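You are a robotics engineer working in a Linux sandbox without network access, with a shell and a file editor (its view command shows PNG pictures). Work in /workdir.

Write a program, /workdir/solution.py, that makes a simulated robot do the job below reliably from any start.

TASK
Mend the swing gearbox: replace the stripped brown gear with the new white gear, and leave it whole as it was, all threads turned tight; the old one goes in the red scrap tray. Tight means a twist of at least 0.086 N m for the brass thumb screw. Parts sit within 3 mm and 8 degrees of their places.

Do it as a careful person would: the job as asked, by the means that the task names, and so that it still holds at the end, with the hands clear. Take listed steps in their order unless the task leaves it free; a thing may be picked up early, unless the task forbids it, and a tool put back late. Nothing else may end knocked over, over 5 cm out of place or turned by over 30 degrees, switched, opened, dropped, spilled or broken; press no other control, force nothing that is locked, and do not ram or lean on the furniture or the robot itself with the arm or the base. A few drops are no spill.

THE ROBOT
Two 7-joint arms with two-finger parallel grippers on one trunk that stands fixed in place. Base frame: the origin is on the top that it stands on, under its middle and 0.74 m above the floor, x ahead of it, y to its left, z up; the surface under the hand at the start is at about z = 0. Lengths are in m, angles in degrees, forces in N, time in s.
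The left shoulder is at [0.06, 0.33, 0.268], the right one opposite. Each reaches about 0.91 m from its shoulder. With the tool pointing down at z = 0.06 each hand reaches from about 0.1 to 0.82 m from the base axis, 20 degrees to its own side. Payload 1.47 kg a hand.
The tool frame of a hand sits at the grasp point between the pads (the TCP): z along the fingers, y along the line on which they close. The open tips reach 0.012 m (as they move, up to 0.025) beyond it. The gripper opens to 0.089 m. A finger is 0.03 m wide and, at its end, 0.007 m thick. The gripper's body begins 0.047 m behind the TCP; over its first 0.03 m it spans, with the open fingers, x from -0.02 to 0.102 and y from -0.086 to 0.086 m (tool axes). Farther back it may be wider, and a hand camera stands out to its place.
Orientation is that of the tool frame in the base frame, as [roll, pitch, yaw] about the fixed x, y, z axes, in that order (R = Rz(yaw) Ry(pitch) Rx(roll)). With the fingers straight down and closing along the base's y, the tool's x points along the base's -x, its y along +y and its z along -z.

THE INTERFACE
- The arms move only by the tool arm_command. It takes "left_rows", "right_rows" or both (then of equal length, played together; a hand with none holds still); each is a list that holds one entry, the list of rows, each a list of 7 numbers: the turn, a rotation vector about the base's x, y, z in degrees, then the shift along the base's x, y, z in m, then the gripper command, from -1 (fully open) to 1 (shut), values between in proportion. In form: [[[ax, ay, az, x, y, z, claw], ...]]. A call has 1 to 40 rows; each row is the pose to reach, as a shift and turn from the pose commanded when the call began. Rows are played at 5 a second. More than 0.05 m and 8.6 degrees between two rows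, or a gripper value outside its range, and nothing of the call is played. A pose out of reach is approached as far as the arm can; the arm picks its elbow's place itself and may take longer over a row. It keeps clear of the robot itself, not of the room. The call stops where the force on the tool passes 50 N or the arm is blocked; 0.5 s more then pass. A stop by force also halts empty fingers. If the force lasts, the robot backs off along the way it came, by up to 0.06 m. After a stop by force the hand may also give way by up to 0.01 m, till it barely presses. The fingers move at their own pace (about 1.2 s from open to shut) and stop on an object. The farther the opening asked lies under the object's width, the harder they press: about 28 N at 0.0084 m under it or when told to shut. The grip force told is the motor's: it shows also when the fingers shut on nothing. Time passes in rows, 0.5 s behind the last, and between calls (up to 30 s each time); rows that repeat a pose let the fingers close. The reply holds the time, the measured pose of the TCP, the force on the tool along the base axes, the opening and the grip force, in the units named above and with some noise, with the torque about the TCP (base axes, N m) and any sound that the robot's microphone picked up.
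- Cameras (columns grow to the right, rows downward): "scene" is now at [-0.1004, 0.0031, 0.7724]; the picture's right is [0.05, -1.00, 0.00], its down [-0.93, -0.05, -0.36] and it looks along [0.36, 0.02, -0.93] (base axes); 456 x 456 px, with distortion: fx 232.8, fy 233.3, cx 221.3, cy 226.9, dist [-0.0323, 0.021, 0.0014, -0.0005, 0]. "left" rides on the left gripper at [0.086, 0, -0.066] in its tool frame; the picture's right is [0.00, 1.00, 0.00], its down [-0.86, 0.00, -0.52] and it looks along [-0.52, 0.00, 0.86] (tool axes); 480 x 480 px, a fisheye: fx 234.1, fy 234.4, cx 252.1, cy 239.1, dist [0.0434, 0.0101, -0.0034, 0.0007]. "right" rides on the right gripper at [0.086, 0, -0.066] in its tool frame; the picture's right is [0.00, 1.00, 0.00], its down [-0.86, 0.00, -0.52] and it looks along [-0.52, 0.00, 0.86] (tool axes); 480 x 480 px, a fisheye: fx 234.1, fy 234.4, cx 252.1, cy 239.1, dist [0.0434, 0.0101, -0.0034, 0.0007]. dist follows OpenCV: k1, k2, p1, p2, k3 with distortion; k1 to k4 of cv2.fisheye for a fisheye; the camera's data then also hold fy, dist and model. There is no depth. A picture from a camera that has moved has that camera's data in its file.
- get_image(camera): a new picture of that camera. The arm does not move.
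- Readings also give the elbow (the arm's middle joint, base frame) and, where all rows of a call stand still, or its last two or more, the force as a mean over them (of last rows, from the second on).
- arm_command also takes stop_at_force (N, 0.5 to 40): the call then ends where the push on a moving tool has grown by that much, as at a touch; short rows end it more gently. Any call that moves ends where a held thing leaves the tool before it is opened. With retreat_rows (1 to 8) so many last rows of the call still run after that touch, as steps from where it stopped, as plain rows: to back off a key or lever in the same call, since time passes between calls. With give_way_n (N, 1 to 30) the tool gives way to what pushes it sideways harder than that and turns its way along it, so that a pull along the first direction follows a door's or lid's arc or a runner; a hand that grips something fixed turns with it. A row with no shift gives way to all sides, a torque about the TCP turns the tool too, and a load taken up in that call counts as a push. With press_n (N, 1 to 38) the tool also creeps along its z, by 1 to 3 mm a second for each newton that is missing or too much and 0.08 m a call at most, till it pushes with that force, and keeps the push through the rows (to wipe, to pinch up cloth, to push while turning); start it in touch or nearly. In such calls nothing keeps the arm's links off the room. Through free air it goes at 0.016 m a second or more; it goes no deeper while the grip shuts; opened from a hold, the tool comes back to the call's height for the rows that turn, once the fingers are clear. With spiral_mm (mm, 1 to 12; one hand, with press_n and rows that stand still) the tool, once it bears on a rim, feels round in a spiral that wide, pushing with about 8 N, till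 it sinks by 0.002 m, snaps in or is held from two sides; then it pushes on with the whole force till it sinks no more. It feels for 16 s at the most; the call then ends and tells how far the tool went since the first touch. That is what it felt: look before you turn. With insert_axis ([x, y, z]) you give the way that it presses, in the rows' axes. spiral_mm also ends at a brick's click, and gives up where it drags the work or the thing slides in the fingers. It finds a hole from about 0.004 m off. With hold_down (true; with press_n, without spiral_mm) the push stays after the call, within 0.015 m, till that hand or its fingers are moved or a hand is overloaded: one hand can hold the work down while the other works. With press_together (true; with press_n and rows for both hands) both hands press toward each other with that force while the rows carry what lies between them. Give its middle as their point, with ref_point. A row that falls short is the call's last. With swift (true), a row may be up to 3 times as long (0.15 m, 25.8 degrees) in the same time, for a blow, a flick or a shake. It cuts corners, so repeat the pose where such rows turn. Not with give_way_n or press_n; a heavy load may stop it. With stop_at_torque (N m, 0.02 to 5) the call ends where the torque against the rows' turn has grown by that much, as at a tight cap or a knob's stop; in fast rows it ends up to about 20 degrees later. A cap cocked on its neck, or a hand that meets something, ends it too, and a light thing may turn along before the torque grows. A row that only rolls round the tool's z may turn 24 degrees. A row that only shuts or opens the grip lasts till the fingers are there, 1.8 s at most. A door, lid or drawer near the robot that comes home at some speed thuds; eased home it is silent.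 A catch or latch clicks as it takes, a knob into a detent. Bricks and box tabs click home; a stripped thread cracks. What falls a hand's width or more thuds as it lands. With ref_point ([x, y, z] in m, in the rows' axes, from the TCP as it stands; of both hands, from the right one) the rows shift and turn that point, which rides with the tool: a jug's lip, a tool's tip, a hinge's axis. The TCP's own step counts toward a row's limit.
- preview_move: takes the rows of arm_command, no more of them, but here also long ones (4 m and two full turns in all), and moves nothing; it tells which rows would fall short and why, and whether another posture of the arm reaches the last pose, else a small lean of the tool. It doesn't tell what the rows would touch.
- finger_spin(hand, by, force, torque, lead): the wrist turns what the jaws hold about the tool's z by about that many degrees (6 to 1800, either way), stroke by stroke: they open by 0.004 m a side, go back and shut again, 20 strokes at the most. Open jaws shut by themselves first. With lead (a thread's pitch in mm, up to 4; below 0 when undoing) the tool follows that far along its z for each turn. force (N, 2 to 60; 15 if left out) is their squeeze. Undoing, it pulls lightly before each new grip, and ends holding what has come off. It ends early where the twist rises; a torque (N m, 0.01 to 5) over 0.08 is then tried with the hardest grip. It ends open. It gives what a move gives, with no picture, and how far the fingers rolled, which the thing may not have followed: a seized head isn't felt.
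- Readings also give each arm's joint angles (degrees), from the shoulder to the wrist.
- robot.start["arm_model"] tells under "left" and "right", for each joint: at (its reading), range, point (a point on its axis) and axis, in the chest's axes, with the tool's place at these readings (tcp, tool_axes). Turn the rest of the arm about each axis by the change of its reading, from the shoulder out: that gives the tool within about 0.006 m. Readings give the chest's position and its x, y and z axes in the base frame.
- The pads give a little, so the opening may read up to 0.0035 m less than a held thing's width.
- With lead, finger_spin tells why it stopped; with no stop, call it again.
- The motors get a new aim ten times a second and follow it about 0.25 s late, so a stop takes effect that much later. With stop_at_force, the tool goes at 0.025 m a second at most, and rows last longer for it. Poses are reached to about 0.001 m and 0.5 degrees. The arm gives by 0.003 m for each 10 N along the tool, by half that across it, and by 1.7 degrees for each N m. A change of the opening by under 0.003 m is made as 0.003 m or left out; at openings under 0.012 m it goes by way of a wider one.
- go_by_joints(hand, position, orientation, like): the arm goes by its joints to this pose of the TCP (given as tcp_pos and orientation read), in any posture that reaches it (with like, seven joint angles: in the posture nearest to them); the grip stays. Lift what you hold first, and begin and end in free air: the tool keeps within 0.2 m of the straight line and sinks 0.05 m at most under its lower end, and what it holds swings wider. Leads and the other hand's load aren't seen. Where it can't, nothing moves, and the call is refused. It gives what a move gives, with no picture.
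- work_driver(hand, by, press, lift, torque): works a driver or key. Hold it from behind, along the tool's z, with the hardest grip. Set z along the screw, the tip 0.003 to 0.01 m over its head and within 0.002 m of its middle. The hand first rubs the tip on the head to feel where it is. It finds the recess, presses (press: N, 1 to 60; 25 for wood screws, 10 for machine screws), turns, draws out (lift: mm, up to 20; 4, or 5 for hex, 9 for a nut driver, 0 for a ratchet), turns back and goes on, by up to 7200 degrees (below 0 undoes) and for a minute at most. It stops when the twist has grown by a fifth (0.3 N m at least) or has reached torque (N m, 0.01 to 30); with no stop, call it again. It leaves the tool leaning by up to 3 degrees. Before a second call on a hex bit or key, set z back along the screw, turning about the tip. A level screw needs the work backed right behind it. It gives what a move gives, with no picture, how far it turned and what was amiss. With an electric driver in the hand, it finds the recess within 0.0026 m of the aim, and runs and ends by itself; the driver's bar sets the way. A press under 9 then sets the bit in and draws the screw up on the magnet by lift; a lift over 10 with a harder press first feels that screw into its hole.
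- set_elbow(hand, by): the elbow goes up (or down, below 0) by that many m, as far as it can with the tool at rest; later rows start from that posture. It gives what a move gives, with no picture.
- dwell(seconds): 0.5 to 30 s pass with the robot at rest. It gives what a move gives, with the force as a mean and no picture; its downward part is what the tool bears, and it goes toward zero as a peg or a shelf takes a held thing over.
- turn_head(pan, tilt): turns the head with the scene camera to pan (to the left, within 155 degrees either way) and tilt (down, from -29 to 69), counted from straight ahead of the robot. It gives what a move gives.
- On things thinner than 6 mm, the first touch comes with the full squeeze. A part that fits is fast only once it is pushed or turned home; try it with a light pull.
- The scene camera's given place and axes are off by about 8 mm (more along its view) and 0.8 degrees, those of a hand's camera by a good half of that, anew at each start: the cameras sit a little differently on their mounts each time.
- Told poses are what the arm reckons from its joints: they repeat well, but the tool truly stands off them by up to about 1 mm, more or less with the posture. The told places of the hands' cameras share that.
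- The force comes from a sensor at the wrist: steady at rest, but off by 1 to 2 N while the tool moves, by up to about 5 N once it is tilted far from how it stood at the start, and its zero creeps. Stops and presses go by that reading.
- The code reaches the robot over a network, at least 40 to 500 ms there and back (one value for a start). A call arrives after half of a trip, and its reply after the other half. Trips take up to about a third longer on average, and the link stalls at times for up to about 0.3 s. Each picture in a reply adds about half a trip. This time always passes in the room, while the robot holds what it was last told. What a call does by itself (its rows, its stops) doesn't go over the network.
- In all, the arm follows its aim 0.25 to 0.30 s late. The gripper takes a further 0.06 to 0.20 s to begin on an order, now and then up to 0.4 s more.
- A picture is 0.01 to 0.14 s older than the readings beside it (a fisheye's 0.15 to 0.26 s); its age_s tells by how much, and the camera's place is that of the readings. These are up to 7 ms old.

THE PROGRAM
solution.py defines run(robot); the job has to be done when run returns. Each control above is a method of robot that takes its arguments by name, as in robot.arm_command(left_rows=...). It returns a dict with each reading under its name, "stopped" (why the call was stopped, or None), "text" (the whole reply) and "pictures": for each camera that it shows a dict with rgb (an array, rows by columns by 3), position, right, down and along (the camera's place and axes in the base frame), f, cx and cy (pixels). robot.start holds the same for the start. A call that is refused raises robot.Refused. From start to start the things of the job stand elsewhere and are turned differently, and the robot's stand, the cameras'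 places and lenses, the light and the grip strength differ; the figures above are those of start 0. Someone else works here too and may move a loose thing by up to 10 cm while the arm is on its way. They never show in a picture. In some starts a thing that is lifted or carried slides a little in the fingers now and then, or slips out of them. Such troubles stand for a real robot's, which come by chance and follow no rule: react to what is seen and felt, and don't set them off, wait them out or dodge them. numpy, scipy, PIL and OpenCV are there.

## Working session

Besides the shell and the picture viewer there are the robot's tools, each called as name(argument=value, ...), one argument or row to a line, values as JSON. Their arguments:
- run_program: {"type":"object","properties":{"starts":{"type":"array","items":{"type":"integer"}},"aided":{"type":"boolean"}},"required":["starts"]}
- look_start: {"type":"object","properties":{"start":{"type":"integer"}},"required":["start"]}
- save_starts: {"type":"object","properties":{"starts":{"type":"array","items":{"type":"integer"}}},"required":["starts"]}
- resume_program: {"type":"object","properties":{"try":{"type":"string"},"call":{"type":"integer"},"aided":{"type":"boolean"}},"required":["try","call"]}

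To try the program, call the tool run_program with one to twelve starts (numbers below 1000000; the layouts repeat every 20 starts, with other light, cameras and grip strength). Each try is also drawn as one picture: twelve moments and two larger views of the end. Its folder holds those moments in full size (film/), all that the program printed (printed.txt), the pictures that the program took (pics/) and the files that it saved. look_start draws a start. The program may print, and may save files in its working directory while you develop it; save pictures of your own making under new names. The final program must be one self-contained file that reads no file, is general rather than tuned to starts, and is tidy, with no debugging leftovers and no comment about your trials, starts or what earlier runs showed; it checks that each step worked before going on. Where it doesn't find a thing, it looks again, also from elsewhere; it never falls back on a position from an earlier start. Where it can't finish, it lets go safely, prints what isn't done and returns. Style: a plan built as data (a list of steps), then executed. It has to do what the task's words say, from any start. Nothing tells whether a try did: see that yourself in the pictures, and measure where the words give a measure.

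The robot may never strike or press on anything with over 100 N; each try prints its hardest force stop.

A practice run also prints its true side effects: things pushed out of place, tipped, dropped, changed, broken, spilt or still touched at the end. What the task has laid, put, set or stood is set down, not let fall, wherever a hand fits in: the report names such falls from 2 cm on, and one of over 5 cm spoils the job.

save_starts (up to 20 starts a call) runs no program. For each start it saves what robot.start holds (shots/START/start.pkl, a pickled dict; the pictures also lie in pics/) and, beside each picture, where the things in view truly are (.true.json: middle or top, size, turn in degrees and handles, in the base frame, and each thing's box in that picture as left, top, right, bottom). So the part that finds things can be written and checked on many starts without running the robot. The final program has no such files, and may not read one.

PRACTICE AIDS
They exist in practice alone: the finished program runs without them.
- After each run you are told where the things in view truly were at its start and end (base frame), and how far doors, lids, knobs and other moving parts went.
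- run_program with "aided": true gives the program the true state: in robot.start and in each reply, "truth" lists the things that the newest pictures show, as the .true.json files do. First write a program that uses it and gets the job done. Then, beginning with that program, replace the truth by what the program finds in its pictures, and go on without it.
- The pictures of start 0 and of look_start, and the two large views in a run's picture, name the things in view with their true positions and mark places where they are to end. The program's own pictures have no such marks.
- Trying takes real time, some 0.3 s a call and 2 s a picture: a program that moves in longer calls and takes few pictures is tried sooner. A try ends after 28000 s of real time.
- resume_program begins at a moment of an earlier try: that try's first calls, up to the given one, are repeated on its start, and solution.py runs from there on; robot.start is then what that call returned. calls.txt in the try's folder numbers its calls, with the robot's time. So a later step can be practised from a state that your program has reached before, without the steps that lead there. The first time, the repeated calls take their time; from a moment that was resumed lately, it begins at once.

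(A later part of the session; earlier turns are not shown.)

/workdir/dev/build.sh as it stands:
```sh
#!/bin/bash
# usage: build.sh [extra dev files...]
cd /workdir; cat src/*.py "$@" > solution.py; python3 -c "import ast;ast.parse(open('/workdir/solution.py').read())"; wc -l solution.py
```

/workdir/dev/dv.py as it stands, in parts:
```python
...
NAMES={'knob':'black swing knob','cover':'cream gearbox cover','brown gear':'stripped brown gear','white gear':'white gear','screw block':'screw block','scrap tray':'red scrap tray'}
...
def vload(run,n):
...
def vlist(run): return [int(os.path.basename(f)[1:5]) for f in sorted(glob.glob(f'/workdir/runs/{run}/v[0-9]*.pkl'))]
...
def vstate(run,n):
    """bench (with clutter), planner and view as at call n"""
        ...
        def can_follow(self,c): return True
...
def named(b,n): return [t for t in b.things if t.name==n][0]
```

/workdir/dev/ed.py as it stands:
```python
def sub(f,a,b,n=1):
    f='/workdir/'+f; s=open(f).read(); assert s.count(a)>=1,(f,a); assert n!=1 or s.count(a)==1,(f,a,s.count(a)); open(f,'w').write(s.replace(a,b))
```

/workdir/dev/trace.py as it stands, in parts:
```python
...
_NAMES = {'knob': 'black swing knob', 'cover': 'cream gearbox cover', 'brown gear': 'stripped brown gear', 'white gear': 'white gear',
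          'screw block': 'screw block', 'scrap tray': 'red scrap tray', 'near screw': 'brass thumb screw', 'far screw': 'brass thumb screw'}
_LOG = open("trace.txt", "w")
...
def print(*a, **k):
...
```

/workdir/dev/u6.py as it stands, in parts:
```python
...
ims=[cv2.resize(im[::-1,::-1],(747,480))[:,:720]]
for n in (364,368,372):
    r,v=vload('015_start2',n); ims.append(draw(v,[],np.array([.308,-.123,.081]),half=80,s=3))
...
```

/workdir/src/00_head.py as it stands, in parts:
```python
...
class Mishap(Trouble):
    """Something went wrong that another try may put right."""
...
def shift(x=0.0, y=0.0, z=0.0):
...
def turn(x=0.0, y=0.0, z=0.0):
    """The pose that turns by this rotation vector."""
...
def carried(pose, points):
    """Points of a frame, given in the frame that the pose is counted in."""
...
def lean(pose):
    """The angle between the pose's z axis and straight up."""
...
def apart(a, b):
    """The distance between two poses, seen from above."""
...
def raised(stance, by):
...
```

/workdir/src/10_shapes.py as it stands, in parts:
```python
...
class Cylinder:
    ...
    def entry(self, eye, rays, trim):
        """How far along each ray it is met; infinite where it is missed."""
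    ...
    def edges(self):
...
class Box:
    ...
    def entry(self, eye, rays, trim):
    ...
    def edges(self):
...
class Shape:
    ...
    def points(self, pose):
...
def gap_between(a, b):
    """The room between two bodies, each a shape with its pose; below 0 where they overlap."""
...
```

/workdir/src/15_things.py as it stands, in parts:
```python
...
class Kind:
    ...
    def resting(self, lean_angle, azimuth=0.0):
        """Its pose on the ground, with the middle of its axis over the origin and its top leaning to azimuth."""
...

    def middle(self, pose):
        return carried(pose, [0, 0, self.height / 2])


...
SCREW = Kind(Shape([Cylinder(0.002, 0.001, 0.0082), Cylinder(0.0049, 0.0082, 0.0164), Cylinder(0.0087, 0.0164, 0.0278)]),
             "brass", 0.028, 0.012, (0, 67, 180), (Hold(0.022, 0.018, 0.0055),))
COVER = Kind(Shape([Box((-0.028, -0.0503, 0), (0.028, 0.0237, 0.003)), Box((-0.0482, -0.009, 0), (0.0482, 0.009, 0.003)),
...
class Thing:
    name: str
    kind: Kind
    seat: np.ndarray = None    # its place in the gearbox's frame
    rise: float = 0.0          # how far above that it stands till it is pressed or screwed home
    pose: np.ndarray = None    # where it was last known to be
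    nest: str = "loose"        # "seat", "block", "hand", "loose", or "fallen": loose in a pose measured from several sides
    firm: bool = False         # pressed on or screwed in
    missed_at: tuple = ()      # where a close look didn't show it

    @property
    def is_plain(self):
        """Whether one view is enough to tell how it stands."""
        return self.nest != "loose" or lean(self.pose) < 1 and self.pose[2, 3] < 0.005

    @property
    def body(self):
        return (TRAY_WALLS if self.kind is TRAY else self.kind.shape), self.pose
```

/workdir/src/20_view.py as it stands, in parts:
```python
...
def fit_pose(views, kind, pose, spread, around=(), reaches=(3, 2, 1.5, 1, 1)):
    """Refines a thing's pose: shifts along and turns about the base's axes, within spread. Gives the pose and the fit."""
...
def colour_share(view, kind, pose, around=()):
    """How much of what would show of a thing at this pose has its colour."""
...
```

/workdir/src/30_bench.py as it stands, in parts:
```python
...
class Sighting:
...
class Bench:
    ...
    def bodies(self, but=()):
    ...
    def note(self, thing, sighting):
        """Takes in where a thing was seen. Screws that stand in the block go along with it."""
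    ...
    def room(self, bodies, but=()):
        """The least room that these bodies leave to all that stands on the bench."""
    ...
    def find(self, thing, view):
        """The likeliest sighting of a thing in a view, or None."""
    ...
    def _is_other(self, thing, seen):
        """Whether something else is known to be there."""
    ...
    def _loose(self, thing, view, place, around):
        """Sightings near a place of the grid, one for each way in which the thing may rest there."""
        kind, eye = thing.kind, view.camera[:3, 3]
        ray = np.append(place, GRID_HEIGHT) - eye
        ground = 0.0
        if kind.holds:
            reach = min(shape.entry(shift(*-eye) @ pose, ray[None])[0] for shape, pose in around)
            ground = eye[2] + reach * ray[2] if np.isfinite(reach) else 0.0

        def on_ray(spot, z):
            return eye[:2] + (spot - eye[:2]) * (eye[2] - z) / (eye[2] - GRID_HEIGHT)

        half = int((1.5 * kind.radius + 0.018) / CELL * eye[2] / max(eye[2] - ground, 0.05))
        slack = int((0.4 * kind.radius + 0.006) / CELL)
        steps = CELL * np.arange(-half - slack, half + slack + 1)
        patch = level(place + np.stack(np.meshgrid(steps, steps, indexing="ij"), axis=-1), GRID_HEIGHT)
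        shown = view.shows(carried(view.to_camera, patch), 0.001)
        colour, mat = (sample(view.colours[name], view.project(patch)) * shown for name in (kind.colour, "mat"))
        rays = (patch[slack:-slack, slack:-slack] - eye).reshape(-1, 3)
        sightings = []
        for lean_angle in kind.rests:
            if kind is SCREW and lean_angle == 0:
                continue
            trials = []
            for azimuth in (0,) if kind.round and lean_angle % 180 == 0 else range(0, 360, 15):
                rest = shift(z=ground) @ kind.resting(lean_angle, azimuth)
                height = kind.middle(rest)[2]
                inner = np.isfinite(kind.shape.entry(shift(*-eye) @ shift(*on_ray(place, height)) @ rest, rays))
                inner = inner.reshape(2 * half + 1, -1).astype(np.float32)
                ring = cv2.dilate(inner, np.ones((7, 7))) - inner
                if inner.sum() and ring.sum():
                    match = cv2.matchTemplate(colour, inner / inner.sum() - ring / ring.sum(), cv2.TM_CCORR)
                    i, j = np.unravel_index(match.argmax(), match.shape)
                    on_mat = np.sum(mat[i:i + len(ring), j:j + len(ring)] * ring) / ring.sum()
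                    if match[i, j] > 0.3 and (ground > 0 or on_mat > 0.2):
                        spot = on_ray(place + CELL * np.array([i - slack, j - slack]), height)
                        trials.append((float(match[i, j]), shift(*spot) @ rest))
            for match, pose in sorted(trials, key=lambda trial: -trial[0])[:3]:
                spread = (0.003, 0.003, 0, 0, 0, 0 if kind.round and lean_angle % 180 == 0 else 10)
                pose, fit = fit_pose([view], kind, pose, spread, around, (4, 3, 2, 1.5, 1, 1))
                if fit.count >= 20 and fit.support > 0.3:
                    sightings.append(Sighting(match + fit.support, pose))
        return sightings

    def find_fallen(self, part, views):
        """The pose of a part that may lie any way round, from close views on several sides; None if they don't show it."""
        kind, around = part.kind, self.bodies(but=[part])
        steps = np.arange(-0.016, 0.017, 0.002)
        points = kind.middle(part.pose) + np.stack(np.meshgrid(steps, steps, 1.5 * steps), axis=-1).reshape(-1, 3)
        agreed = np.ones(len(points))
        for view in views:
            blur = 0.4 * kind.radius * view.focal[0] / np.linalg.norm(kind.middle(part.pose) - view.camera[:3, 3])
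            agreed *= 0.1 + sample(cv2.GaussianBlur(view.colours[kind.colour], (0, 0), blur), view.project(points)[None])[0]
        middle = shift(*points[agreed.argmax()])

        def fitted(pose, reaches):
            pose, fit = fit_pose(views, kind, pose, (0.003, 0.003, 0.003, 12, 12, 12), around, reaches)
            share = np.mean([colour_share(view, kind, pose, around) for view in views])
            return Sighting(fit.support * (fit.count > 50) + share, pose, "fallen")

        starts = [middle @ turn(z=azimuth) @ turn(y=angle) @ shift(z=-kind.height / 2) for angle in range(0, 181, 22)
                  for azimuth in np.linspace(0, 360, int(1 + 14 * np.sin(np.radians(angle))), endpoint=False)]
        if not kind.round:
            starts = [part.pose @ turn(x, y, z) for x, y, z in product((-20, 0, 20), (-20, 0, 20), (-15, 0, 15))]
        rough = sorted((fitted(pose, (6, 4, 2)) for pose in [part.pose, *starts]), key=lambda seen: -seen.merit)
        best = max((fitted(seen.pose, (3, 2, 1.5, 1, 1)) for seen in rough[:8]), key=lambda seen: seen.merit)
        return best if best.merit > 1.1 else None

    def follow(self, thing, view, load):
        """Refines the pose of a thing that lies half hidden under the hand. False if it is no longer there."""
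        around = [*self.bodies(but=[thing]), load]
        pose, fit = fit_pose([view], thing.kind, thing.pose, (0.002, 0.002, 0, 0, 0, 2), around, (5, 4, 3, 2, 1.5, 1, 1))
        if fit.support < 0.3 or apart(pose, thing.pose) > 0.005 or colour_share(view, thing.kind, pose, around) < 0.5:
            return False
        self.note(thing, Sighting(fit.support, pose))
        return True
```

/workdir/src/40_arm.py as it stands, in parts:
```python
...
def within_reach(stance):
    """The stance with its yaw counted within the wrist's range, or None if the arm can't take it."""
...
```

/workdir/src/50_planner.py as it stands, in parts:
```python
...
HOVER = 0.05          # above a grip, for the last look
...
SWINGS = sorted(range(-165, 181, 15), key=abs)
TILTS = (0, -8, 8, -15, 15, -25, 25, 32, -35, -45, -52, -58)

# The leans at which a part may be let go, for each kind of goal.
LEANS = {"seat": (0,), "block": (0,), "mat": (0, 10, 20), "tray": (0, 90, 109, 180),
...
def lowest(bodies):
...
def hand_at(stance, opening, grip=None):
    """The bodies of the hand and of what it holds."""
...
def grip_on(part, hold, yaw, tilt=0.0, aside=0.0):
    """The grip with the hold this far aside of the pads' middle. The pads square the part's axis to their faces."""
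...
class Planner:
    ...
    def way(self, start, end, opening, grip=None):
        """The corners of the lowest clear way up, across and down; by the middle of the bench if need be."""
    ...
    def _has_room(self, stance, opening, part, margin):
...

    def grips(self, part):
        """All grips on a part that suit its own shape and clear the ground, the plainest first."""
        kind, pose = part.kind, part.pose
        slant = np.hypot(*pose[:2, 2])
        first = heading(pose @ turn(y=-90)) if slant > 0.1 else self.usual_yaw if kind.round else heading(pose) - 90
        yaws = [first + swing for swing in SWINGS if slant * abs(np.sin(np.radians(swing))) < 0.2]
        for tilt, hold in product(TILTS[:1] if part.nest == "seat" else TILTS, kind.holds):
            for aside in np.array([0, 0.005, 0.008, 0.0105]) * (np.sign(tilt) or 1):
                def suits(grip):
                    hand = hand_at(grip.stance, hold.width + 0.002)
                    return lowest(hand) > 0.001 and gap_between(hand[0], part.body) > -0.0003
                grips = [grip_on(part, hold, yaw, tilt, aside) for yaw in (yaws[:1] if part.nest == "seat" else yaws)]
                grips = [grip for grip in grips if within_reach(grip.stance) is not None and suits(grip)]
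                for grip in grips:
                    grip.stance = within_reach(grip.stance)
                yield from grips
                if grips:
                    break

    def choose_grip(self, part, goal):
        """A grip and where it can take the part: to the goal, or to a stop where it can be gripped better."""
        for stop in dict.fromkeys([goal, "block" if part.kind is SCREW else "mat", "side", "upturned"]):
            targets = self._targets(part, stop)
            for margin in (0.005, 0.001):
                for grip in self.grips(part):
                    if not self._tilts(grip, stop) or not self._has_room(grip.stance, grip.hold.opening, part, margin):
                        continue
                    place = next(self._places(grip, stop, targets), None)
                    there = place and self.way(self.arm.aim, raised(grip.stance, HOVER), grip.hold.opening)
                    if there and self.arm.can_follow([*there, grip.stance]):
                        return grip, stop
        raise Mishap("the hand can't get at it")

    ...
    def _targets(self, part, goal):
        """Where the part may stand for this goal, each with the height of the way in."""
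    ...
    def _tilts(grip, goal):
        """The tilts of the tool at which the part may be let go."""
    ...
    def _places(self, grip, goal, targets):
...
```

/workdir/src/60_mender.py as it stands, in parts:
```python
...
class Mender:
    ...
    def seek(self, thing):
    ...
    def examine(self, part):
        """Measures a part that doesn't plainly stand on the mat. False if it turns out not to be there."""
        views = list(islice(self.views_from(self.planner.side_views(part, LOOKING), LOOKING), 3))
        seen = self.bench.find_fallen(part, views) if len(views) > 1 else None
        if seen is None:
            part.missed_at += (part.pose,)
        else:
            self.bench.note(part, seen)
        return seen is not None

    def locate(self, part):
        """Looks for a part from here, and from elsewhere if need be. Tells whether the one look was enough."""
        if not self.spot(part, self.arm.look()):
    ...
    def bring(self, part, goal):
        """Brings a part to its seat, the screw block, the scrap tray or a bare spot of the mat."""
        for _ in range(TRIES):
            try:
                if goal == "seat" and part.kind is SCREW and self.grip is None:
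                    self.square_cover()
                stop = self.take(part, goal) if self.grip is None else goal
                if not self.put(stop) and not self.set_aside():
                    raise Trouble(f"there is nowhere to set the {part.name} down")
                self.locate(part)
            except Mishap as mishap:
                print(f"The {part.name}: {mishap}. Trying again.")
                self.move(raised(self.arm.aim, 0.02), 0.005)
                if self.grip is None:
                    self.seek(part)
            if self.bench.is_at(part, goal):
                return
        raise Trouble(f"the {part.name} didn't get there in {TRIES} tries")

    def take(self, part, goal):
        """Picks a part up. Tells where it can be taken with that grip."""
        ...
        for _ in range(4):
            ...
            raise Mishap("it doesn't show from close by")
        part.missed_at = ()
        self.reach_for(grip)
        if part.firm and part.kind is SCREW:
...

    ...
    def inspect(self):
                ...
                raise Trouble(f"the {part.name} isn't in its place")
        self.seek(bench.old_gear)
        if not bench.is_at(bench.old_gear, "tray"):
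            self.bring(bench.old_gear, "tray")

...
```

```bash
cd /workdir/dev; sed -i 's/(364,368,372)/(364,368,373)/' u6.py; python3 u6.py; python3 sum.py 015 | cut -c1-220 | head -150
```

```text
[432, 443, 447, 456, 467, 472, 476, 480, 484, 488, 492, 496] [179, 184, 188, 192, 196, 200, 204, 208] [326, 330, 334, 337, 341, 346, 353, 364, 368, 373, 377, 381, 384, 387, 392, 395, 398, 401, 407, 410, 416, 419]
[0.27660735 0.0208724  0.        ] loose [ 2.76500000e-01 -2.97000000e-02  1.30200000e-01 -9.00994764e+01
  0.00000000e+00]
[ 2.76607354e-01  2.08723966e-02  4.18000000e-02 -8.99109575e+01
  0.00000000e+00] [np.float64(0.0)] [np.float64(-0.0009147850483221878), np.float64(0.0125), np.float64(0.02980601108601602)] Place(stance=array([ 3.02734684e-01,  8.50371946e-02,  4.56000000e-02, -8.99109575e+01,
        0.00000000e+00]), entry=0.0) [array([ 2.76500000e-01, -2.97000000e-02,  1.30200000e-01, -9.00994764e+01,
        0.00000000e+00]), array([ 2.76607354e-01,  2.08723966e-02,  1.30200000e-01, -8.99109575e+01,
        0.00000000e+00]), array([ 2.76607354e-01,  2.08723966e-02,  9.18000000e-02, -8.99109575e+01,
        0.00000000e+00])]
[ 2.76607354e-01  2.08723966e-02  4.18000000e-02 -1.04910957e+02
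  0.00000000e+00] [np.float64(0.0)] [np.float64(-0.0015910869239141867), np.float64(0.012500000000000004), np.float64(0.02932643328729527)] Place(stance=array([ 3.02734684e-01,  8.50371946e-02,  4.56000000e-02, -8.99109575e+01,
        0.00000000e+00]), entry=0.0) [array([ 2.76500000e-01, -2.97000000e-02,  1.30200000e-01, -9.00994764e+01,
        0.00000000e+00]), array([ 2.76607354e-01,  2.08723966e-02,  1.30200000e-01, -1.04910957e+02,
        0.00000000e+00]), array([ 2.76607354e-01,  2.08723966e-02,  9.18000000e-02, -1.04910957e+02,
        0.00000000e+00])]
[ 2.76607354e-01  2.08723966e-02  4.18000000e-02 -7.49109575e+01
  0.00000000e+00] [np.float64(0.0)] [np.float64(-0.00304436888658639), np.float64(0.0125), np.float64(0.02699706188137256)] Place(stance=array([ 3.02734684e-01,  8.50371946e-02,  4.56000000e-02, -8.99109575e+01,
        0.00000000e+00]), entry=0.0) [array([ 2.76500000e-01, -2.97000000e-02,  1.30200000e-01, -9.00994764e+01,
        0.00000000e+00]), array([ 2.76607354e-01,  2.08723966e-02,  1.30200000e-01, -7.49109575e+01,
        0.00000000e+00]), array([ 2.76607354e-01,  2.08723966e-02,  9.18000000e-02, -7.49109575e+01,
        0.00000000e+00])]
[ 2.76607354e-01  2.08723966e-02  4.18000000e-02 -1.19910957e+02
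  0.00000000e+00] [np.float64(0.0)] [np.float64(-0.0030990371548824773), np.float64(0.012500000000000004), np.float64(0.02743160822930904)] Place(stance=array([ 3.02734684e-01,  8.50371946e-02,  4.56000000e-02, -8.99109575e+01,
        0.00000000e+00]), entry=0.0) [array([ 2.76500000e-01, -2.97000000e-02,  1.30200000e-01, -9.00994764e+01,
        0.00000000e+00]), array([ 2.76607354e-01,  2.08723966e-02,  1.30200000e-01, -1.19910957e+02,
        0.00000000e+00]), array([ 2.76607354e-01,  2.08723966e-02,  9.18000000e-02, -1.19910957e+02,
        0.00000000e+00])]
#### 015_start1
 s0 [21]   measure_gearbox (1.3s) (6, 0.8, [323.0, -19.3], -0.22, [4.9, 3.1, 3.9], 'ERR [0.0, 0.7, 0.0] true yaw -90.0 tilt 0')
 s3  [160] t328.1 arm_command n2  p[363.6, -101.4, 144.6] o[179.7, 0.0, 168.0] F[-0.3, 0.2, 0.6] Tz-0.03 w0.0296 heard: thud
 s3 [161] == DROP far screw from [364.0, -102.0, 103.0] rel [41.0, -82.0, 103.0] -> [([368.0, -277.0, 24.0], 0), ([367.0, -94.0, 7.0], 67)]
 s3 [161] == The far screw: it slipped out of the fingers. Trying again.
 s3 [179]   find_fallen (3.6s) ('far screw', 3, 'merit 1.59 at [367.2, -93.4, 6.7] lean 72 az 91 ERR [0.2, 0.6, -0.3] true yaw -173.0 tilt 67')
 s3 [179] == The far screw: the hand can't get at it. Trying again.
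 s3 [184] == The far screw: the hand can't get at it. Trying again.
 s3 [188] == The far screw: the hand can't get at it. Trying again.
 s3 [192] == The far screw: the hand can't get at it. Trying again.
 s3 [196] == The far screw: the hand can't get at it. Trying again.
 s3 [200] == The far screw: the hand can't get at it. Trying again.
 s3 [204] == The far screw: the hand can't get at it. Trying again.
 s3 [208] == Stopped: the far screw didn't get there in 8 tries.
 s3 [208] == Not done: take the far screw out; lift the cover off; put the brown gear in the scrap tray; fit the white gear; put the cover on; put the far screw in; start the far screw's thread; put the near screw in; st
 steps done 3
#### 015_start2
 s0 [21]   measure_gearbox (1.2s) (6, 0.77, [323.3, -120.2], 0.15, [-1.4, 2.7, 4.5], 'ERR [0.3, -0.2, 0.0] true yaw -90.0 tilt 0')
 s3  [145] t316.4 arm_command n2  p[364.6, -202.2, 144.8] o[-179.9, 0.3, 157.8] F[0.3, -0.1, 0.7] Tz0.0 w0.0295 heard: thud
 s3 [146] == DROP far screw from [365.0, -203.0, 103.0] rel [42.0, -82.0, 103.0] -> [([369.0, -333.0, 24.0], 0), ([366.0, -201.0, 14.0], 0)]
 s3 [146] == The far screw: it slipped out of the fingers. Trying again.
 s3 [153]   find far screw loose merit 1.47 at [371.0, -336.1, 39.4] lean 67 heading 99.7 ERR [-0.2, 9.6, 20.9] true yaw 107.0 tilt 0
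 s3 [163]   find_fallen (3.5s) ('far screw', 3, 'merit 1.72 at [368.5, -333.7, 24.1] lean 4 az 37 ERR [-0.5, -0.7, 0.1] true yaw 107.0 tilt 0')
 s3 [168]   find far screw loose merit 1.35 at [366.1, -342.2, 39.4] lean 67 heading 79.9 ERR [-0.6, 3.4, 20.9] true yaw 107.0 tilt 0
 s3 [172]   find far screw loose merit 1.38 at [368.5, -332.8, 65.8] lean 180 heading 180.0 ERR [-0.5, 0.2, 27.8] true yaw 107.0 tilt 0 MOVED from [366.1, -342.2, 39.4]
 s3 [182]   find_fallen (3.5s) ('far screw', 3, 'merit 1.75 at [369.3, -333.7, 24.6] lean 3 az 98 ERR [0.3, -0.7, 0.6] true yaw 107.0 tilt 0')
 s3 [187]   find far screw loose merit 1.35 at [370.7, -328.2, 65.8] lean 180 heading 180.0 ERR [1.7, 4.8, 27.8] true yaw 107.0 tilt 0
 s3 [191]   find far screw None
 s3 [191]   find far screw None
 s3 [194]   find far screw loose merit 1.58 at [353.8, -166.2, 1.6] lean 67 heading -71.4 ERR [-8.0, 22.6, -6.9] true yaw -155.0 tilt 0 MOVED from [370.7, -328.2, 65.8]
 s3 [205]   find_fallen (3.7s) ('far screw', 3, 'merit 1.67 at [366.2, -202.2, 13.5] lean 3 az 99 ERR [0.2, -1.2, -0.5] true yaw -155.0 tilt 0')
 s5  [277] t495.9 arm_command n2  p[303.7, 80.0, 174.5] o[179.9, -0.3, 90.0] F[-0.1, 0.0, 0.2] Tz0.0 w0.0251 heard: thud
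 s5 [278] == DROP brown gear from [304.0, 81.0, 133.0] rel [-19.0, 201.0, 133.0] -> []
 s5 [278] == The brown gear: it slipped out of the fingers. Trying again.
 s5 [284]   find brown gear loose merit 1.45 at [237.9, -211.3, 15.1] lean 109 heading -138.2 ERR [0.1, -0.1, -0.1] true yaw 105.0 tilt 109
 s5 [299]   find_fallen (3.8s) ('brown gear', 3, 'merit 1.65 at [247.3, -203.3, 12.2] lean 107 az 44 ERR [0.3, -0.3, 1.2] true yaw 105.0 tilt 109')
 s5 [341]   find_fallen (3.9s) ('brown gear', 3, 'merit 1.54 at [304.3, 133.8, 14.8] lean 107 az 91 ERR [0.3, -1.2, -0.2] true yaw 152.0 tilt 109')
 s6 [358] == DROP white gear from [295.0, -121.0, 121.0] rel [-28.0, -1.0, 121.0] -> [([308.0, -123.0, 81.0], 32)]
 s6 [358] == The white gear: it slipped out of the fingers. Trying again.
 s6 [364]   find white gear loose merit 1.13 at [644.3, -338.3, 15.1] lean 109 heading -119.5 ERR [342.4, -204.6, -70.1] true yaw -86.0 tilt 32
 s6 [368]   find white gear loose merit 1.15 at [599.9, 282.1, 15.1] lean 109 heading 132.6 ERR [300.2, 396.0, -70.1] true yaw -86.0 tilt 32 MOVED from [644.3, -338.3, 15.1]
 s6 [373]   find white gear None
 s6 [377]   find white gear None
 s6 [381]   find white gear None
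 s6 [384]   find white gear None
 s6 [387]   find white gear None
 s6 [392]   find white gear None
 s6 [395]   find white gear None
 s6 [398]   find white gear None
 s6 [401]   find white gear None
 s6 [407]   find white gear None
 s6 [410]   find white gear None
 s6 [416]   find white gear None
 s6 [419]   find white gear None
 s6 [419] == Stopped: the white gear is nowhere to be seen.
 s6 [419] == Not done: fit the white gear; put the cover on; put the far screw in; start the far screw's thread; put the near screw in; start the near screw's thread; tighten the near screw; tighten the far screw; put th
 steps done 6
#### 015_start4
 s0 [21]   measure_gearbox (1.1s) (6, 0.82, [323.2, -170.1], 0.09, [3.3, 1.1, -2.5], 'ERR [0.2, -0.1, 0.0] true yaw -90.0 tilt 0')
 s2  [96] t212.6 arm_command n2  p[316.5, -280.8, 160.7] o[179.9, 0.3, 151.8] F[0.0, 0.2, 0.1] Tz0.0 w0.0296 heard: thud
 s2 [97] == DROP near screw from [317.0, -281.0, 119.0] rel [-7.0, -111.0, 119.0] -> [([316.0, -281.0, 14.0], 0), ([363.0, -170.0, 81.0], 0)]
 s2 [97] == The near screw: it slipped out of the fingers. Trying again.
 s2 [104]   find near screw loose merit 1.53 at [309.3, -302.2, 1.6] lean 67 heading 70.1 ERR [-2.3, -9.1, -6.9] true yaw 173.0 tilt 0
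 s2 [114]   find_fallen (3.6s) ('near screw', 3, 'merit 1.34 at [315.9, -281.3, 30.0] lean 179 az 158 ERR [-0.1, -0.3, 16.0] true yaw 173.0 tilt 0')
 s2 [118]   find near screw fallen merit 1.87 at [316.7, -281.6, 44.0] lean 179 heading -179.9 ERR [0.4, -0.5, 16.0] true yaw 173.0 tilt 0
 s2 [127]   memorise (0.0s) ('near screw', [-9.4, 0.0, -0.5], 'seems', [-1.7, -0.2], -179.9, 'ERR [0.5, -0.8, 15.7] true yaw 173.0 tilt 1')
 s2 [132]   update (0.4s) ('near screw', [-9.4, 0.0, 15.5], 'lean', 110.2, -51.9, 'ERR [0.3, -3.2, -2.1] true yaw -63.0 tilt 68')
 s2 [138]   sink (0.0s) (np.True_, [-0.0, 0.3, -3.2])
 s2 [141]   find near screw loose merit 1.54 at [320.2, -280.1, 1.6] lean 67 heading -90.4 ERR [0.1, 0.0, -1.9] true yaw 0.0 tilt 90
 s2 [145]   find near screw loose merit 1.65 at [320.3, -282.4, 1.6] lean 67 heading -90.9 ERR [0.1, -2.3, -1.9] true yaw 0.0 tilt 90
 s2 [155]   find_fallen (3.5s) ('near screw', 3, 'merit 1.69 at [320.0, -293.7, 8.9] lean 91 az -88 ERR [-0.0, -0.7, -0.1] true yaw 0.0 tilt 90')
 s2 [180]   find near screw loose merit 1.46 at [318.4, -304.3, 1.6] lean 67 heading 87.6 ERR [-0.1, -1.5, -1.9] true yaw -180.0 tilt 90
 s2 [184]   find near screw loose merit 1.61 at [320.3, -284.3, 28.0] lean 180 heading 180.0 ERR [1.3, 5.7, 5.0] true yaw -180.0 tilt 90 MOVED from [318.4, -304.3, 1.6]
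 s2 [198]   find_fallen (3.7s) ('near screw', 3, 'merit 1.37 at [321.1, -286.2, 15.9] lean 160 az 119 ERR [2.1, 3.8, 6.9] true yaw -180.0 tilt 90')
 s2 [204]   find near screw fallen merit 1.69 at [323.7, -290.3, 29.0] lean 160 heading -76.5 ERR [2.3, 4.0, 6.9] true yaw -180.0 tilt 90
 s2 [212] == The near screw: the fingers didn't close on it. Trying again.
 s2 [217]   find near screw fallen merit 1.74 at [323.7, -290.1, 29.0] lean 160 heading -76.5 ERR [-1.7, 4.1, 6.9] true yaw -175.0 tilt 90
 s2 [221]   find near screw fallen merit 1.76 at [325.3, -291.7, 29.0] lean 160 heading -76.5 ERR [-0.1, 2.6, 6.9] true yaw -175.0 tilt 90
 s2 [230] == The near screw: the fingers didn't close on it. Trying again.
 s2 [235]   find near screw fallen merit 1.91 at [324.6, -292.0, 29.0] lean 160 heading -76.5 ERR [1.3, 3.2, 6.9] true yaw -174.0 tilt 90
 s2 [239]   find near screw loose merit 1.55 at [322.7, -304.2, 1.6] lean 67 heading 96.5 ERR [0.3, -0.4, -1.9] true yaw -174.0 tilt 90 MOVED from [320.3, -284.3, 28.0]
 s2 [243]   find near screw loose merit 1.58 at [320.8, -285.4, 28.0] lean 180 heading 180.0 ERR [-0.2, 5.6, 5.0] true yaw -174.0 tilt 90 MOVED from [322.7, -304.2, 1.6]
 s2 [257]   find_fallen (3.6s) ('near screw', 3, 'merit 1.58 at [321.4, -290.7, 8.4] lean 82 az 97 ERR [0.4, 0.3, -0.6] true yaw -174.0 tilt 90')
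 s2 [278]   find near screw loose merit 1.55 at [218.6, -81.7, 1.6] lean 67 heading 83.9 ERR [-1.0, -14.9, -1.9] true yaw 0.0 tilt 90
 s2 [282]   find near screw loose merit 1.43 at [220.5, -41.5, 1.6] lean 67 heading -88.4 ERR [-0.1, -0.4, -1.9] true yaw 0.0 tilt 90 MOVED from [218.6, -81.7, 1.6]
 s2 [293]   find_fallen (3.6s) ('near screw', 3, 'merit 1.72 at [220.8, -54.6, 9.4] lean 88 az -89 ERR [-0.2, -0.6, 0.4] true yaw 0.0 tilt 90')
 s2 [330]   find_fallen (3.7s) ('near screw', 3, 'merit 1.66 at [219.8, -51.9, 7.0] lean 70 az -88 ERR [-0.2, -0.9, 0.0] true yaw -62.0 tilt 68')
 s4 [437] == DROP cover from [251.0, -97.0, 132.0] rel [-73.0, 73.0, 132.0] -> [([233.0, -98.0, 20.0], 16)]
 s4 [437] == The cover: it slipped out of the fingers. Trying again.
 s4 [443]   find cover loose merit 1.53 at [238.7, -86.3, 0.0] lean 0 heading -17.8 ERR [1.6, -1.0, -11.5] true yaw -107.0 tilt 16
 s5  [460] t756.4 arm_command n2  p[303.9, 26.2, 175.0] o[180.0, 0.0, 90.0] F[-0.4, 0.1, 0.3] Tz-0.01 w0.0252 heard: thud
 s5 [461] == DROP brown gear from [304.0, 26.0, 133.0] rel [-19.0, 196.0, 133.0] -> [([276.0, 21.0, 13.0], 0)]
 s5 [461] == The brown gear: it slipped out of the fingers. Trying again.
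 s5 [467]   find brown gear loose merit 1.30 at [276.7, 20.7, 0.0] lean 0 heading 0.0 ERR [0.7, -0.3, 0.0] true yaw -55.0 tilt 0
 s5 [467] == The brown gear: the hand can't get at it. Trying again.
 s5 [472]   find brown gear loose merit 1.46 at [276.6, 20.9, 0.0] lean 0 heading 0.0 ERR [0.6, -0.1, 0.0] true yaw -55.0 tilt 0
 s5 [472] == The brown gear: the hand can't get at it. Trying again.
 s5 [476]   find brown gear loose merit 1.47 at [276.4, 21.0, 0.0] lean 0 heading 0.0 ERR [0.4, -0.0, 0.0] true yaw -55.0 tilt 0
 s5 [476] == The brown gear: the hand can't get at it. Trying again.
 s5 [480]   find brown gear loose merit 1.45 at [276.5, 20.6, 0.0] lean 0 heading 0.0 ERR [0.5, -0.4, 0.0] true yaw -55.0 tilt 0
 s5 [480] == The brown gear: the hand can't get at it. Trying again.
 s5 [484]   find brown gear loose merit 1.45 at [276.8, 20.7, 0.0] lean 0 heading 0.0 ERR [0.8, -0.3, 0.0] true yaw -55.0 tilt 0
 s5 [484] == The brown gear: the hand can't get at it. Trying again.
 s5 [488]   find brown gear loose merit 1.45 at [276.3, 21.4, 0.0] lean 0 heading 0.0 ERR [0.3, 0.4, 0.0] true yaw -55.0 tilt 0
 s5 [488] == The brown gear: the hand can't get at it. Trying again.
 s5 [492]   find brown gear loose merit 1.48 at [276.6, 20.6, 0.0] lean 0 heading 0.0 ERR [0.6, -0.4, 0.0] true yaw -55.0 tilt 0
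 s5 [492] == The brown gear: the hand can't get at it. Trying again.
 s5 [496]   find brown gear loose merit 1.46 at [276.4, 20.8, 0.0] lean 0 heading 0.0 ERR [0.4, -0.2, 0.0] true yaw -55.0 tilt 0
 s5 [496] == Stopped: the brown gear didn't get there in 8 tries.
 s5 [496] == Not done: put the brown gear in the scrap tray; fit the white gear; put the cover on; put the far screw in; start the far screw's thread; put the near screw in; start the near screw's thread; tighten the nea
 steps done 5
#### 015_start6
 s0 [21]   measure_gearbox (1.2s) (6, 0.82, [273.1, -70.2], -0.04, [3.4, 0.6, -5.0], 'ERR [0.1, -0.2, 0.0] true yaw -90.0 tilt 0')
 s3  [150] t347.9 arm_command n2  p[314.7, -152.0, 144.7] o[179.9, 0.3, 168.2] F[0.2, -0.1, 0.3] Tz-0.01 w0.0296 heard: thud
 s3 [151] == DROP far screw from [315.0, -152.0, 103.0] rel [42.0, -82.0, 103.0] -> [([319.0, -327.0, 24.0], 0), ([311.0, -141.0, 7.0], 68)]
 s3 [151] == The far screw: it slipped out of the fingers. Trying again.
 s3 [169]   find_fallen (3.6s) ('far screw', 3, 'merit 1.65 at [310.3, -141.2, 6.0] lean 69 az 98 ERR [-0.7, -0.2, -1.0] true yaw 172.0 tilt 68')
 s3 [169] == The far screw: the hand can't get at it. Trying again.
 s3 [174] == The far screw: the hand can't get at it. Trying again.
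 s3 [178] == The far screw: the hand can't get at it. Trying again.
 s3 [182] == The far screw: the hand can't get at it. Trying again.
 s3 [186] == The far screw: the hand can't get at it. Trying again.
 s3 [190] == The far screw: the hand can't get at it. Trying again.
 s3 [194] == The far screw: the hand can't get at it. Trying again.
 s3 [198] == Stopped: the far screw didn't get there in 8 tries.
 s3 [198] == Not done: take the far screw out; lift the cover off; put the brown gear in the scrap tray; fit the white gear; put the cover on; put the far screw in; start the far screw's thread; put the near screw in; st
 steps done 3
```

View /workdir/v/u6.png

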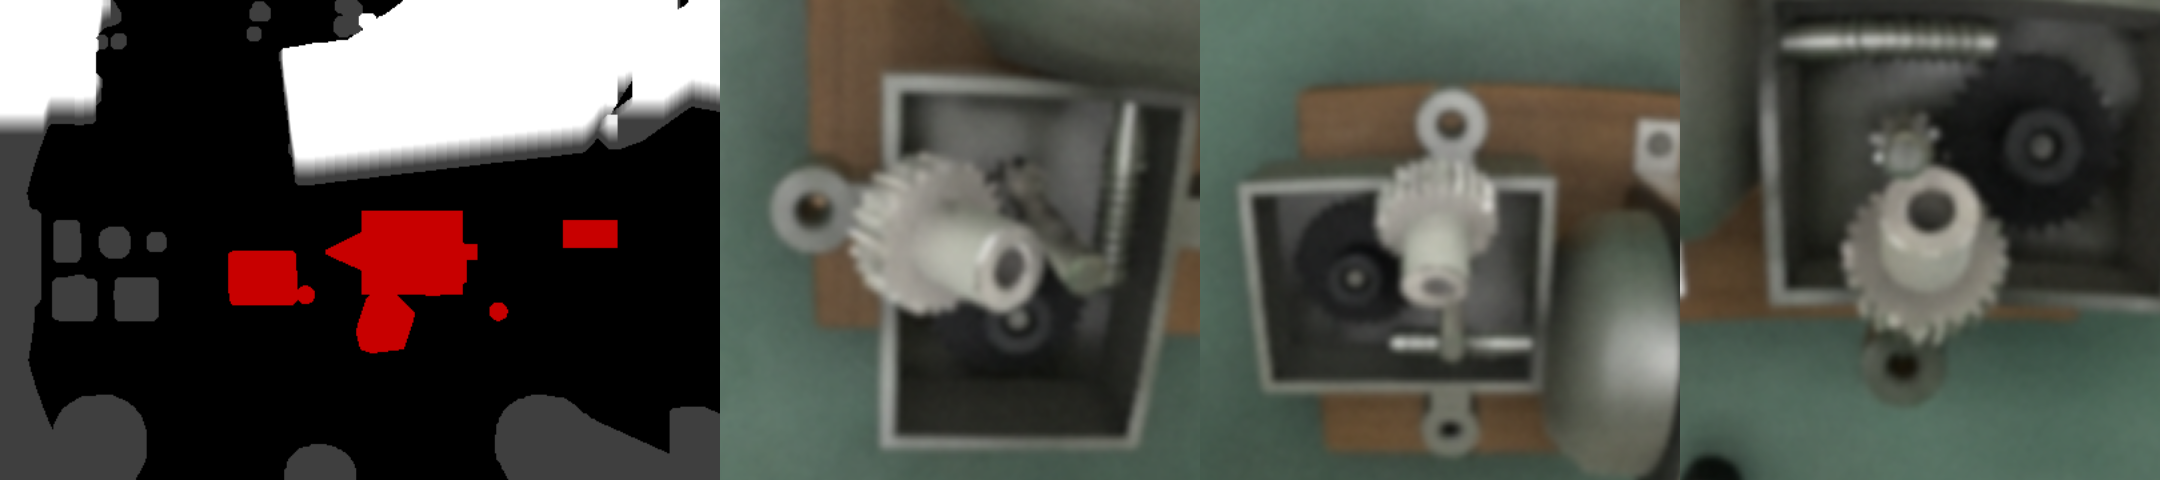

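```bash
cd /workdir; cp -r src dev/src_before_fix; cd dev; cat > e20.py <<'EOF'
from ed import sub
sub('src/15_things.py','''"brass", 0.028, 0.012, (0, 67, 180),''','''"brass", 0.028, 0.012, (0, 67, 90, 180),''')
sub('src/15_things.py','''    def middle(self, pose):
        return carried(pose, [0, 0, self.height / 2])
''','''    def resting_poses(self, step):
        """For each lean at which it rests, its poses on the ground this many degrees apart."""
        return [[self.resting(angle, azimuth) for azimuth in range(0, 1 if self.round and angle % 180 == 0 else 360, step)]
                for angle in self.rests]

    def middle(self, pose):
        return carried(pose, [0, 0, self.height / 2])
''')
sub('src/15_things.py','''    missed_at: tuple = ()      # where a close look didn't show it
''','''    doubted: bool = False      # it fell, or a grip on it failed, since it was last measured
    missed_at: tuple = ()      # where a close look didn't show it
''')
sub('src/15_things.py','''        return self.nest != "loose" or lean(self.pose) < 1 and self.pose[2, 3] < 0.005
''','''        stands = self.kind is not SCREW and lean(self.pose) < 1 and self.pose[2, 3] < 0.005
        return self.nest == "seat" or not self.doubted and (self.nest != "loose" or stands)
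''')
sub('src/30_bench.py','''            reach = min(shape.entry(shift(*-eye) @ pose, ray[None])[0] for shape, pose in around)
''','''            bearers = self.bodies(but=[other for other in self.things if other.kind.round or other is thing])
            reach = min(shape.entry(shift(*-eye) @ pose, ray[None])[0] for shape, pose in bearers)
''')
sub('src/30_bench.py','''        for lean_angle in kind.rests:
            if kind is SCREW and lean_angle == 0:
                continue
            trials = []
            for azimuth in (0,) if kind.round and lean_angle % 180 == 0 else range(0, 360, 15):
                rest = shift(z=ground) @ kind.resting(lean_angle, azimuth)
''','''        for rests in kind.resting_poses(15):
            trials = []
            for rest in shift(z=ground) @ rests:
''')
sub('src/30_bench.py','''                spread = (0.003, 0.003, 0, 0, 0, 0 if kind.round and lean_angle % 180 == 0 else 10)
''','''                spread = (0.003, 0.003, 0, 0, 0, 10 * (len(rests) > 1))
''')
s=open('/workdir/src/30_bench.py').read()
a=s.index('        middle = shift(*points[agreed.argmax()])'); b=s.index('    def follow(')
s=s[:a]+'''        patch = points[agreed.argmax()]
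        bulk = kind.shape.edges[:, :3].mean(0)

        def fitted(pose, tumbles, reaches):
            spread = (0.003, 0.003, 0.003, 12, 12, 12) if tumbles else (0.004, 0.004, 0, 0, 0, 12)
            pose, fit = fit_pose(views, kind, pose, spread, around, reaches)
            share = np.mean([colour_share(view, kind, pose, around) for view in views])
            return Sighting(fit.support * (fit.count > 50) + share + 0.1 * (not tumbles), pose, "fallen")

        def best_of(starts, tumbles):
            rough = sorted((fitted(pose, tumbles, (6, 4, 2)) for pose in starts), key=lambda seen: -seen.merit)
            return [fitted(seen.pose, tumbles, (3, 2, 1.5, 1, 1)) for seen in rough[:6]]

        on_mat = [shift(*(patch - carried(rest, bulk))[:2]) @ rest for rests in kind.resting_poses(30) for rest in rests]
        anyhow = [shift(*patch) @ turn(z=azimuth) @ turn(y=angle) @ shift(*-bulk) for angle in range(0, 181, 22)
                  for azimuth in np.linspace(0, 360, int(1 + 14 * np.sin(np.radians(angle))), endpoint=False)]
        if not kind.round:
            on_mat = [part.pose]
            anyhow = [shift(z=z) @ part.pose @ turn(x, y) for x, y, z in product((-20, 0, 20), (-20, 0, 20), (0, 0.01))]
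        sightings = best_of(on_mat, False) + best_of([part.pose, *anyhow], True)
        return max((seen for seen in sightings if seen.merit > 1.1 and not self._is_other(part, seen)),
                   key=lambda seen: seen.merit, default=None)

'''+s[b:]
open('/workdir/src/30_bench.py','w').write(s)

s=open('/workdir/src/50_planner.py').read()
a=s.index('        for tilt, hold in product(TILTS[:1]'); b=s.index('    def choose_grip(')
s=s[:a]+'''        choices = product(ASIDES, TILTS, kind.holds, yaws)
        if part.nest == "seat":
            choices = [(0, 0, kind.holds[0], first)]
        for aside, tilt, hold, yaw in choices:
            grip = grip_on(part, hold, yaw, tilt, aside)
            grip.stance = within_reach(grip.stance)
            if grip.stance is not None and self._tilts(grip, stop):
                hand = hand_at(grip.stance, hold.width + 0.002)
                if lowest(hand) > 0.001 and gap_between(hand[0], part.body) > -0.0003:
                    yield grip

'''+s[b:]
open('/workdir/src/50_planner.py','w').write(s)
sub('src/50_planner.py','''    def grips(self, part):
        """All grips on a part that suit its own shape and clear the ground, the plainest first."""''','''    def grips(self, part, stop):
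        """All grips that suit a part's shape, clear the ground and can set it down at this stop, the plainest first."""''')
sub('src/50_planner.py','''TILTS = (0, -8, 8, -15, 15, -25, 25, 32, -35, -45, -52, -58)
''','''TILTS = (0, -8, 8, -15, 15, -25, 25, 32, -35, -45, -52, -58)
ASIDES = (0, 0.005, -0.005, 0.008, -0.008, 0.0105, -0.0105)
''')
s=open('/workdir/src/50_planner.py').read()
a=s.index('        for stop in dict.fromkeys('); b=s.index('        raise Mishap("the hand can')
s=s[:a]+'''        stops = dict.fromkeys([goal, "block" if part.kind is SCREW else "mat", "side", "upturned"])
        for stop, margin in [*product(stops, (0.005, 0.001)), *product(stops, (-0.004,))]:
            targets = self._targets(part, stop)
            for grip in self.grips(part, stop):
                if self._has_room(grip.stance, grip.hold.opening, part, margin) and any(self._places(grip, stop, targets)):
                    there = self.way(self.arm.aim, raised(grip.stance, HOVER), grip.hold.opening)
                    if there and self.arm.can_follow([*there, grip.stance]):
                        return grip, stop
'''+s[b:]
open('/workdir/src/50_planner.py','w').write(s)

sub('src/60_mender.py','''            self.bench.note(part, seen)
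        return seen is not None

    def locate''','''            self.bench.note(part, seen)
            part.doubted = False
        return seen is not None

    def locate''')
sub('src/60_mender.py','''                if self.grip is None:
                    self.seek(part)
''','''                if self.grip is None:
                    part.doubted = True
                    self.seek(part)
''')
sub('src/60_mender.py','''        self.seek(bench.old_gear)
        if not''','''        self.seek(bench.tray)
        self.seek(bench.old_gear)
        if not''')
sub('src/60_mender.py','''        part.missed_at = ()
''','''        part.missed_at, part.doubted = (), False
''')
EOF
python3 e20.py; cat > u7.py <<'EOF'
from dv import *
import time
def truth(r,part):
    nm={'far screw':'brass thumb screw','near screw':'brass thumb screw',**NAMES}[part.name]
    return [(np.round(np.array(t['centre'])*1000).tolist(),t['tilt']) for t in r['truth'] if t['name']==nm and 'centre' in t]
for run,n,name,goal in (('015_start4',476,'brown gear','tray'),('015_start1',184,'far screw','block'),('015_start6',174,'far screw','block'),('015_start4',261,'near screw','block'),('015_start2',303,'brown gear','tray')):
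    ns=vlist(run); n=min(k for k in ns if k>=n)
    b,p,v,r=vstate(run,n); g=named(b,name); t=time.process_time()
    try:
        grip,stop=p.choose_grip(g,goal); print(run,name,g.nest,round(lean(g.pose)),grip.stance.round(3),grip.hold.width,stop,'aside',carried(grip.held,[0,0,grip.hold.height]).round(4),'room',b.room(hand_at(grip.stance,grip.hold.opening),but=[g]))
    except Trouble as e: print(run,name,e)
    print('   ',round(time.process_time()-t,1),'s')
for run,n,name in (('015_start1',179,'far screw'),('015_start2',163,'far screw'),('015_start2',205,'far screw'),('015_start2',299,'brown gear'),('015_start2',341,'brown gear'),('015_start4',114,'near screw'),('015_start4',155,'near screw'),('015_start4',198,'near screw'),('015_start4',257,'near screw'),('015_start4',293,'near screw'),('015_start4',330,'near screw'),('015_start6',169,'far screw')):
    ns=vlist(run); i=ns.index(n); b,p,v,r=vstate(run,n); g=named(b,name); t=time.process_time()
    views=[vload(run,k)[1] for k in ns[i-2:i+1]]
    s=b.find_fallen(g,views)
    print(run,n,name,s and (round(s.merit,2),(g.kind.middle(s.pose)*1000).round(1),round(lean(s.pose))),truth(r,g),round(time.process_time()-t,1),'s')
for run,n,name in (('015_start2',153,'far screw'),('015_start2',168,'far screw'),('015_start2',172,'far screw'),('015_start2',194,'far screw'),('015_start4',104,'near screw'),('015_start4',141,'near screw'),('015_start4',184,'near screw'),('015_start4',278,'near screw')):
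    b,p,v,r=vstate(run,n); g=named(b,name); t=time.process_time(); s=b.find(g,v)
    print(run,n,name,s and (round(s.merit,2),s.nest,(g.kind.middle(s.pose)*1000).round(1),round(lean(s.pose))),truth(r,g),round(time.process_time()-t,1),'s')
EOF
python3 u7.py
```

```text
015_start4 brown gear loose 0 [ 2.7700e-01  1.3000e-02  4.2000e-02 -8.9911e+01  0.0000e+00] 0.0133 tray aside [0.008  0.     0.0208] room 0.007078977004574785
    3.7 s
015_start1 far screw fallen 72 [ 3.67000e-01 -8.60000e-02  2.90000e-02 -2.68618e+02  0.00000e+00] 0.018 side aside [-0.     -0.      0.0198] room -0.0029422090277159835
    1.7 s
015_start6 far screw fallen 69 [ 3.09000e-01 -1.34000e-01  2.90000e-02 -2.61977e+02  0.00000e+00] 0.018 side aside [ 0.     -0.      0.0198] room -0.00328293886018316
    1.4 s
015_start4 near screw fallen 82 [ 3.20000e-01 -2.83000e-01  2.90000e-02 -2.63092e+02  0.00000e+00] 0.018 side aside [ 0.     -0.      0.0198] room 0.019834807725124415
    0.2 s
015_start2 brown gear fallen 107 [ 2.42000e-01 -2.09000e-01  3.60000e-02 -1.36102e+02  0.00000e+00] 0.025 tray aside [ 0.     -0.      0.0213] room 0.011322000503079993
    0.2 s
015_start1 179 far screw (np.float64(1.7), array([367. , -93.1,   7.1]), 67) [([368.0, -277.0, 24.0], 0), ([367.0, -94.0, 7.0], 67)] 4.9 s
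015_start2 163 far screw None [([369.0, -333.0, 24.0], 0), ([366.0, -201.0, 14.0], 0)] 4.2 s
015_start2 205 far screw (np.float64(1.76), array([ 366.2, -201.7,   14. ]), 0) [([369.0, -333.0, 24.0], 0), ([366.0, -201.0, 14.0], 0)] 4.5 s
015_start2 299 brown gear (np.float64(1.65), array([ 247.3, -203.3,   12.2]), 107) [([247.0, -203.0, 11.0], 109)] 4.8 s
015_start2 341 brown gear (np.float64(1.54), array([304.3, 133.8,  14.8]), 107) [([304.0, 135.0, 15.0], 109)] 4.9 s
015_start4 114 near screw (np.float64(1.88), array([ 315.8, -281.2,   14. ]), 0) [([316.0, -281.0, 14.0], 0), ([363.0, -170.0, 81.0], 0)] 4.5 s
015_start4 155 near screw (np.float64(1.8), array([ 319.9, -293.8,    8.7]), 90) [([320.0, -293.0, 9.0], 90), ([363.0, -170.0, 81.0], 0)] 4.5 s
015_start4 198 near screw (np.float64(1.8), array([ 319.6, -290.7,    8.7]), 90) [([319.0, -290.0, 9.0], 90), ([363.0, -170.0, 81.0], 0)] 4.6 s
015_start4 257 near screw (np.float64(1.89), array([ 321.4, -291.4,    8.7]), 90) [([321.0, -291.0, 9.0], 90), ([363.0, -170.0, 81.0], 0)] 4.5 s
015_start4 293 near screw (np.float64(1.75), array([220.9, -54.8,   8.7]), 90) [([221.0, -54.0, 9.0], 90), ([363.0, -170.0, 81.0], 0)] 4.5 s
015_start4 330 near screw (np.float64(1.73), array([219.7, -51.9,   7.1]), 67) [([220.0, -51.0, 7.0], 68), ([363.0, -170.0, 81.0], 0)] 4.5 s
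015_start6 169 far screw (np.float64(1.67), array([ 310.5, -140.9,    7.1]), 67) [([319.0, -327.0, 24.0], 0), ([311.0, -141.0, 7.0], 68)] 4.6 s
015_start2 153 far screw (np.float64(1.8), 'loose', array([ 365.6, -201.8,   14. ]), 0) [([369.0, -333.0, 24.0], 0), ([366.0, -201.0, 14.0], 0)] 0.5 s
015_start2 168 far screw (np.float64(1.54), 'loose', array([ 365.5, -201.4,   14. ]), 0) [([369.0, -333.0, 24.0], 0), ([366.0, -201.0, 14.0], 0)] 0.5 s
015_start2 172 far screw None [([369.0, -333.0, 24.0], 0), ([366.0, -201.0, 14.0], 0)] 0.4 s
015_start2 194 far screw (np.float64(1.75), 'loose', array([ 365.4, -201.4,   14. ]), 0) [([369.0, -333.0, 24.0], 0), ([366.0, -201.0, 14.0], 0)] 0.5 s
015_start4 104 near screw (np.float64(1.68), 'loose', array([ 315.7, -280.8,   14. ]), 0) [([316.0, -281.0, 14.0], 0), ([363.0, -170.0, 81.0], 0)] 0.3 s
015_start4 141 near screw (np.float64(1.82), 'loose', array([ 320.1, -293.3,    8.7]), 90) [([320.0, -293.0, 9.0], 90), ([363.0, -170.0, 81.0], 0)] 0.8 s
015_start4 184 near screw (np.float64(1.85), 'loose', array([ 319.8, -289.9,    8.7]), 90) [([319.0, -290.0, 9.0], 90), ([363.0, -170.0, 81.0], 0)] 0.3 s
015_start4 278 near screw (np.float64(1.8), 'loose', array([221. , -54.6,   8.7]), 90) [([221.0, -54.0, 9.0], 90), ([363.0, -170.0, 81.0], 0)] 0.4 s
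```

```bash
cd /workdir; dev/build.sh dev/trace.py
```

```text
1764 solution.py
```

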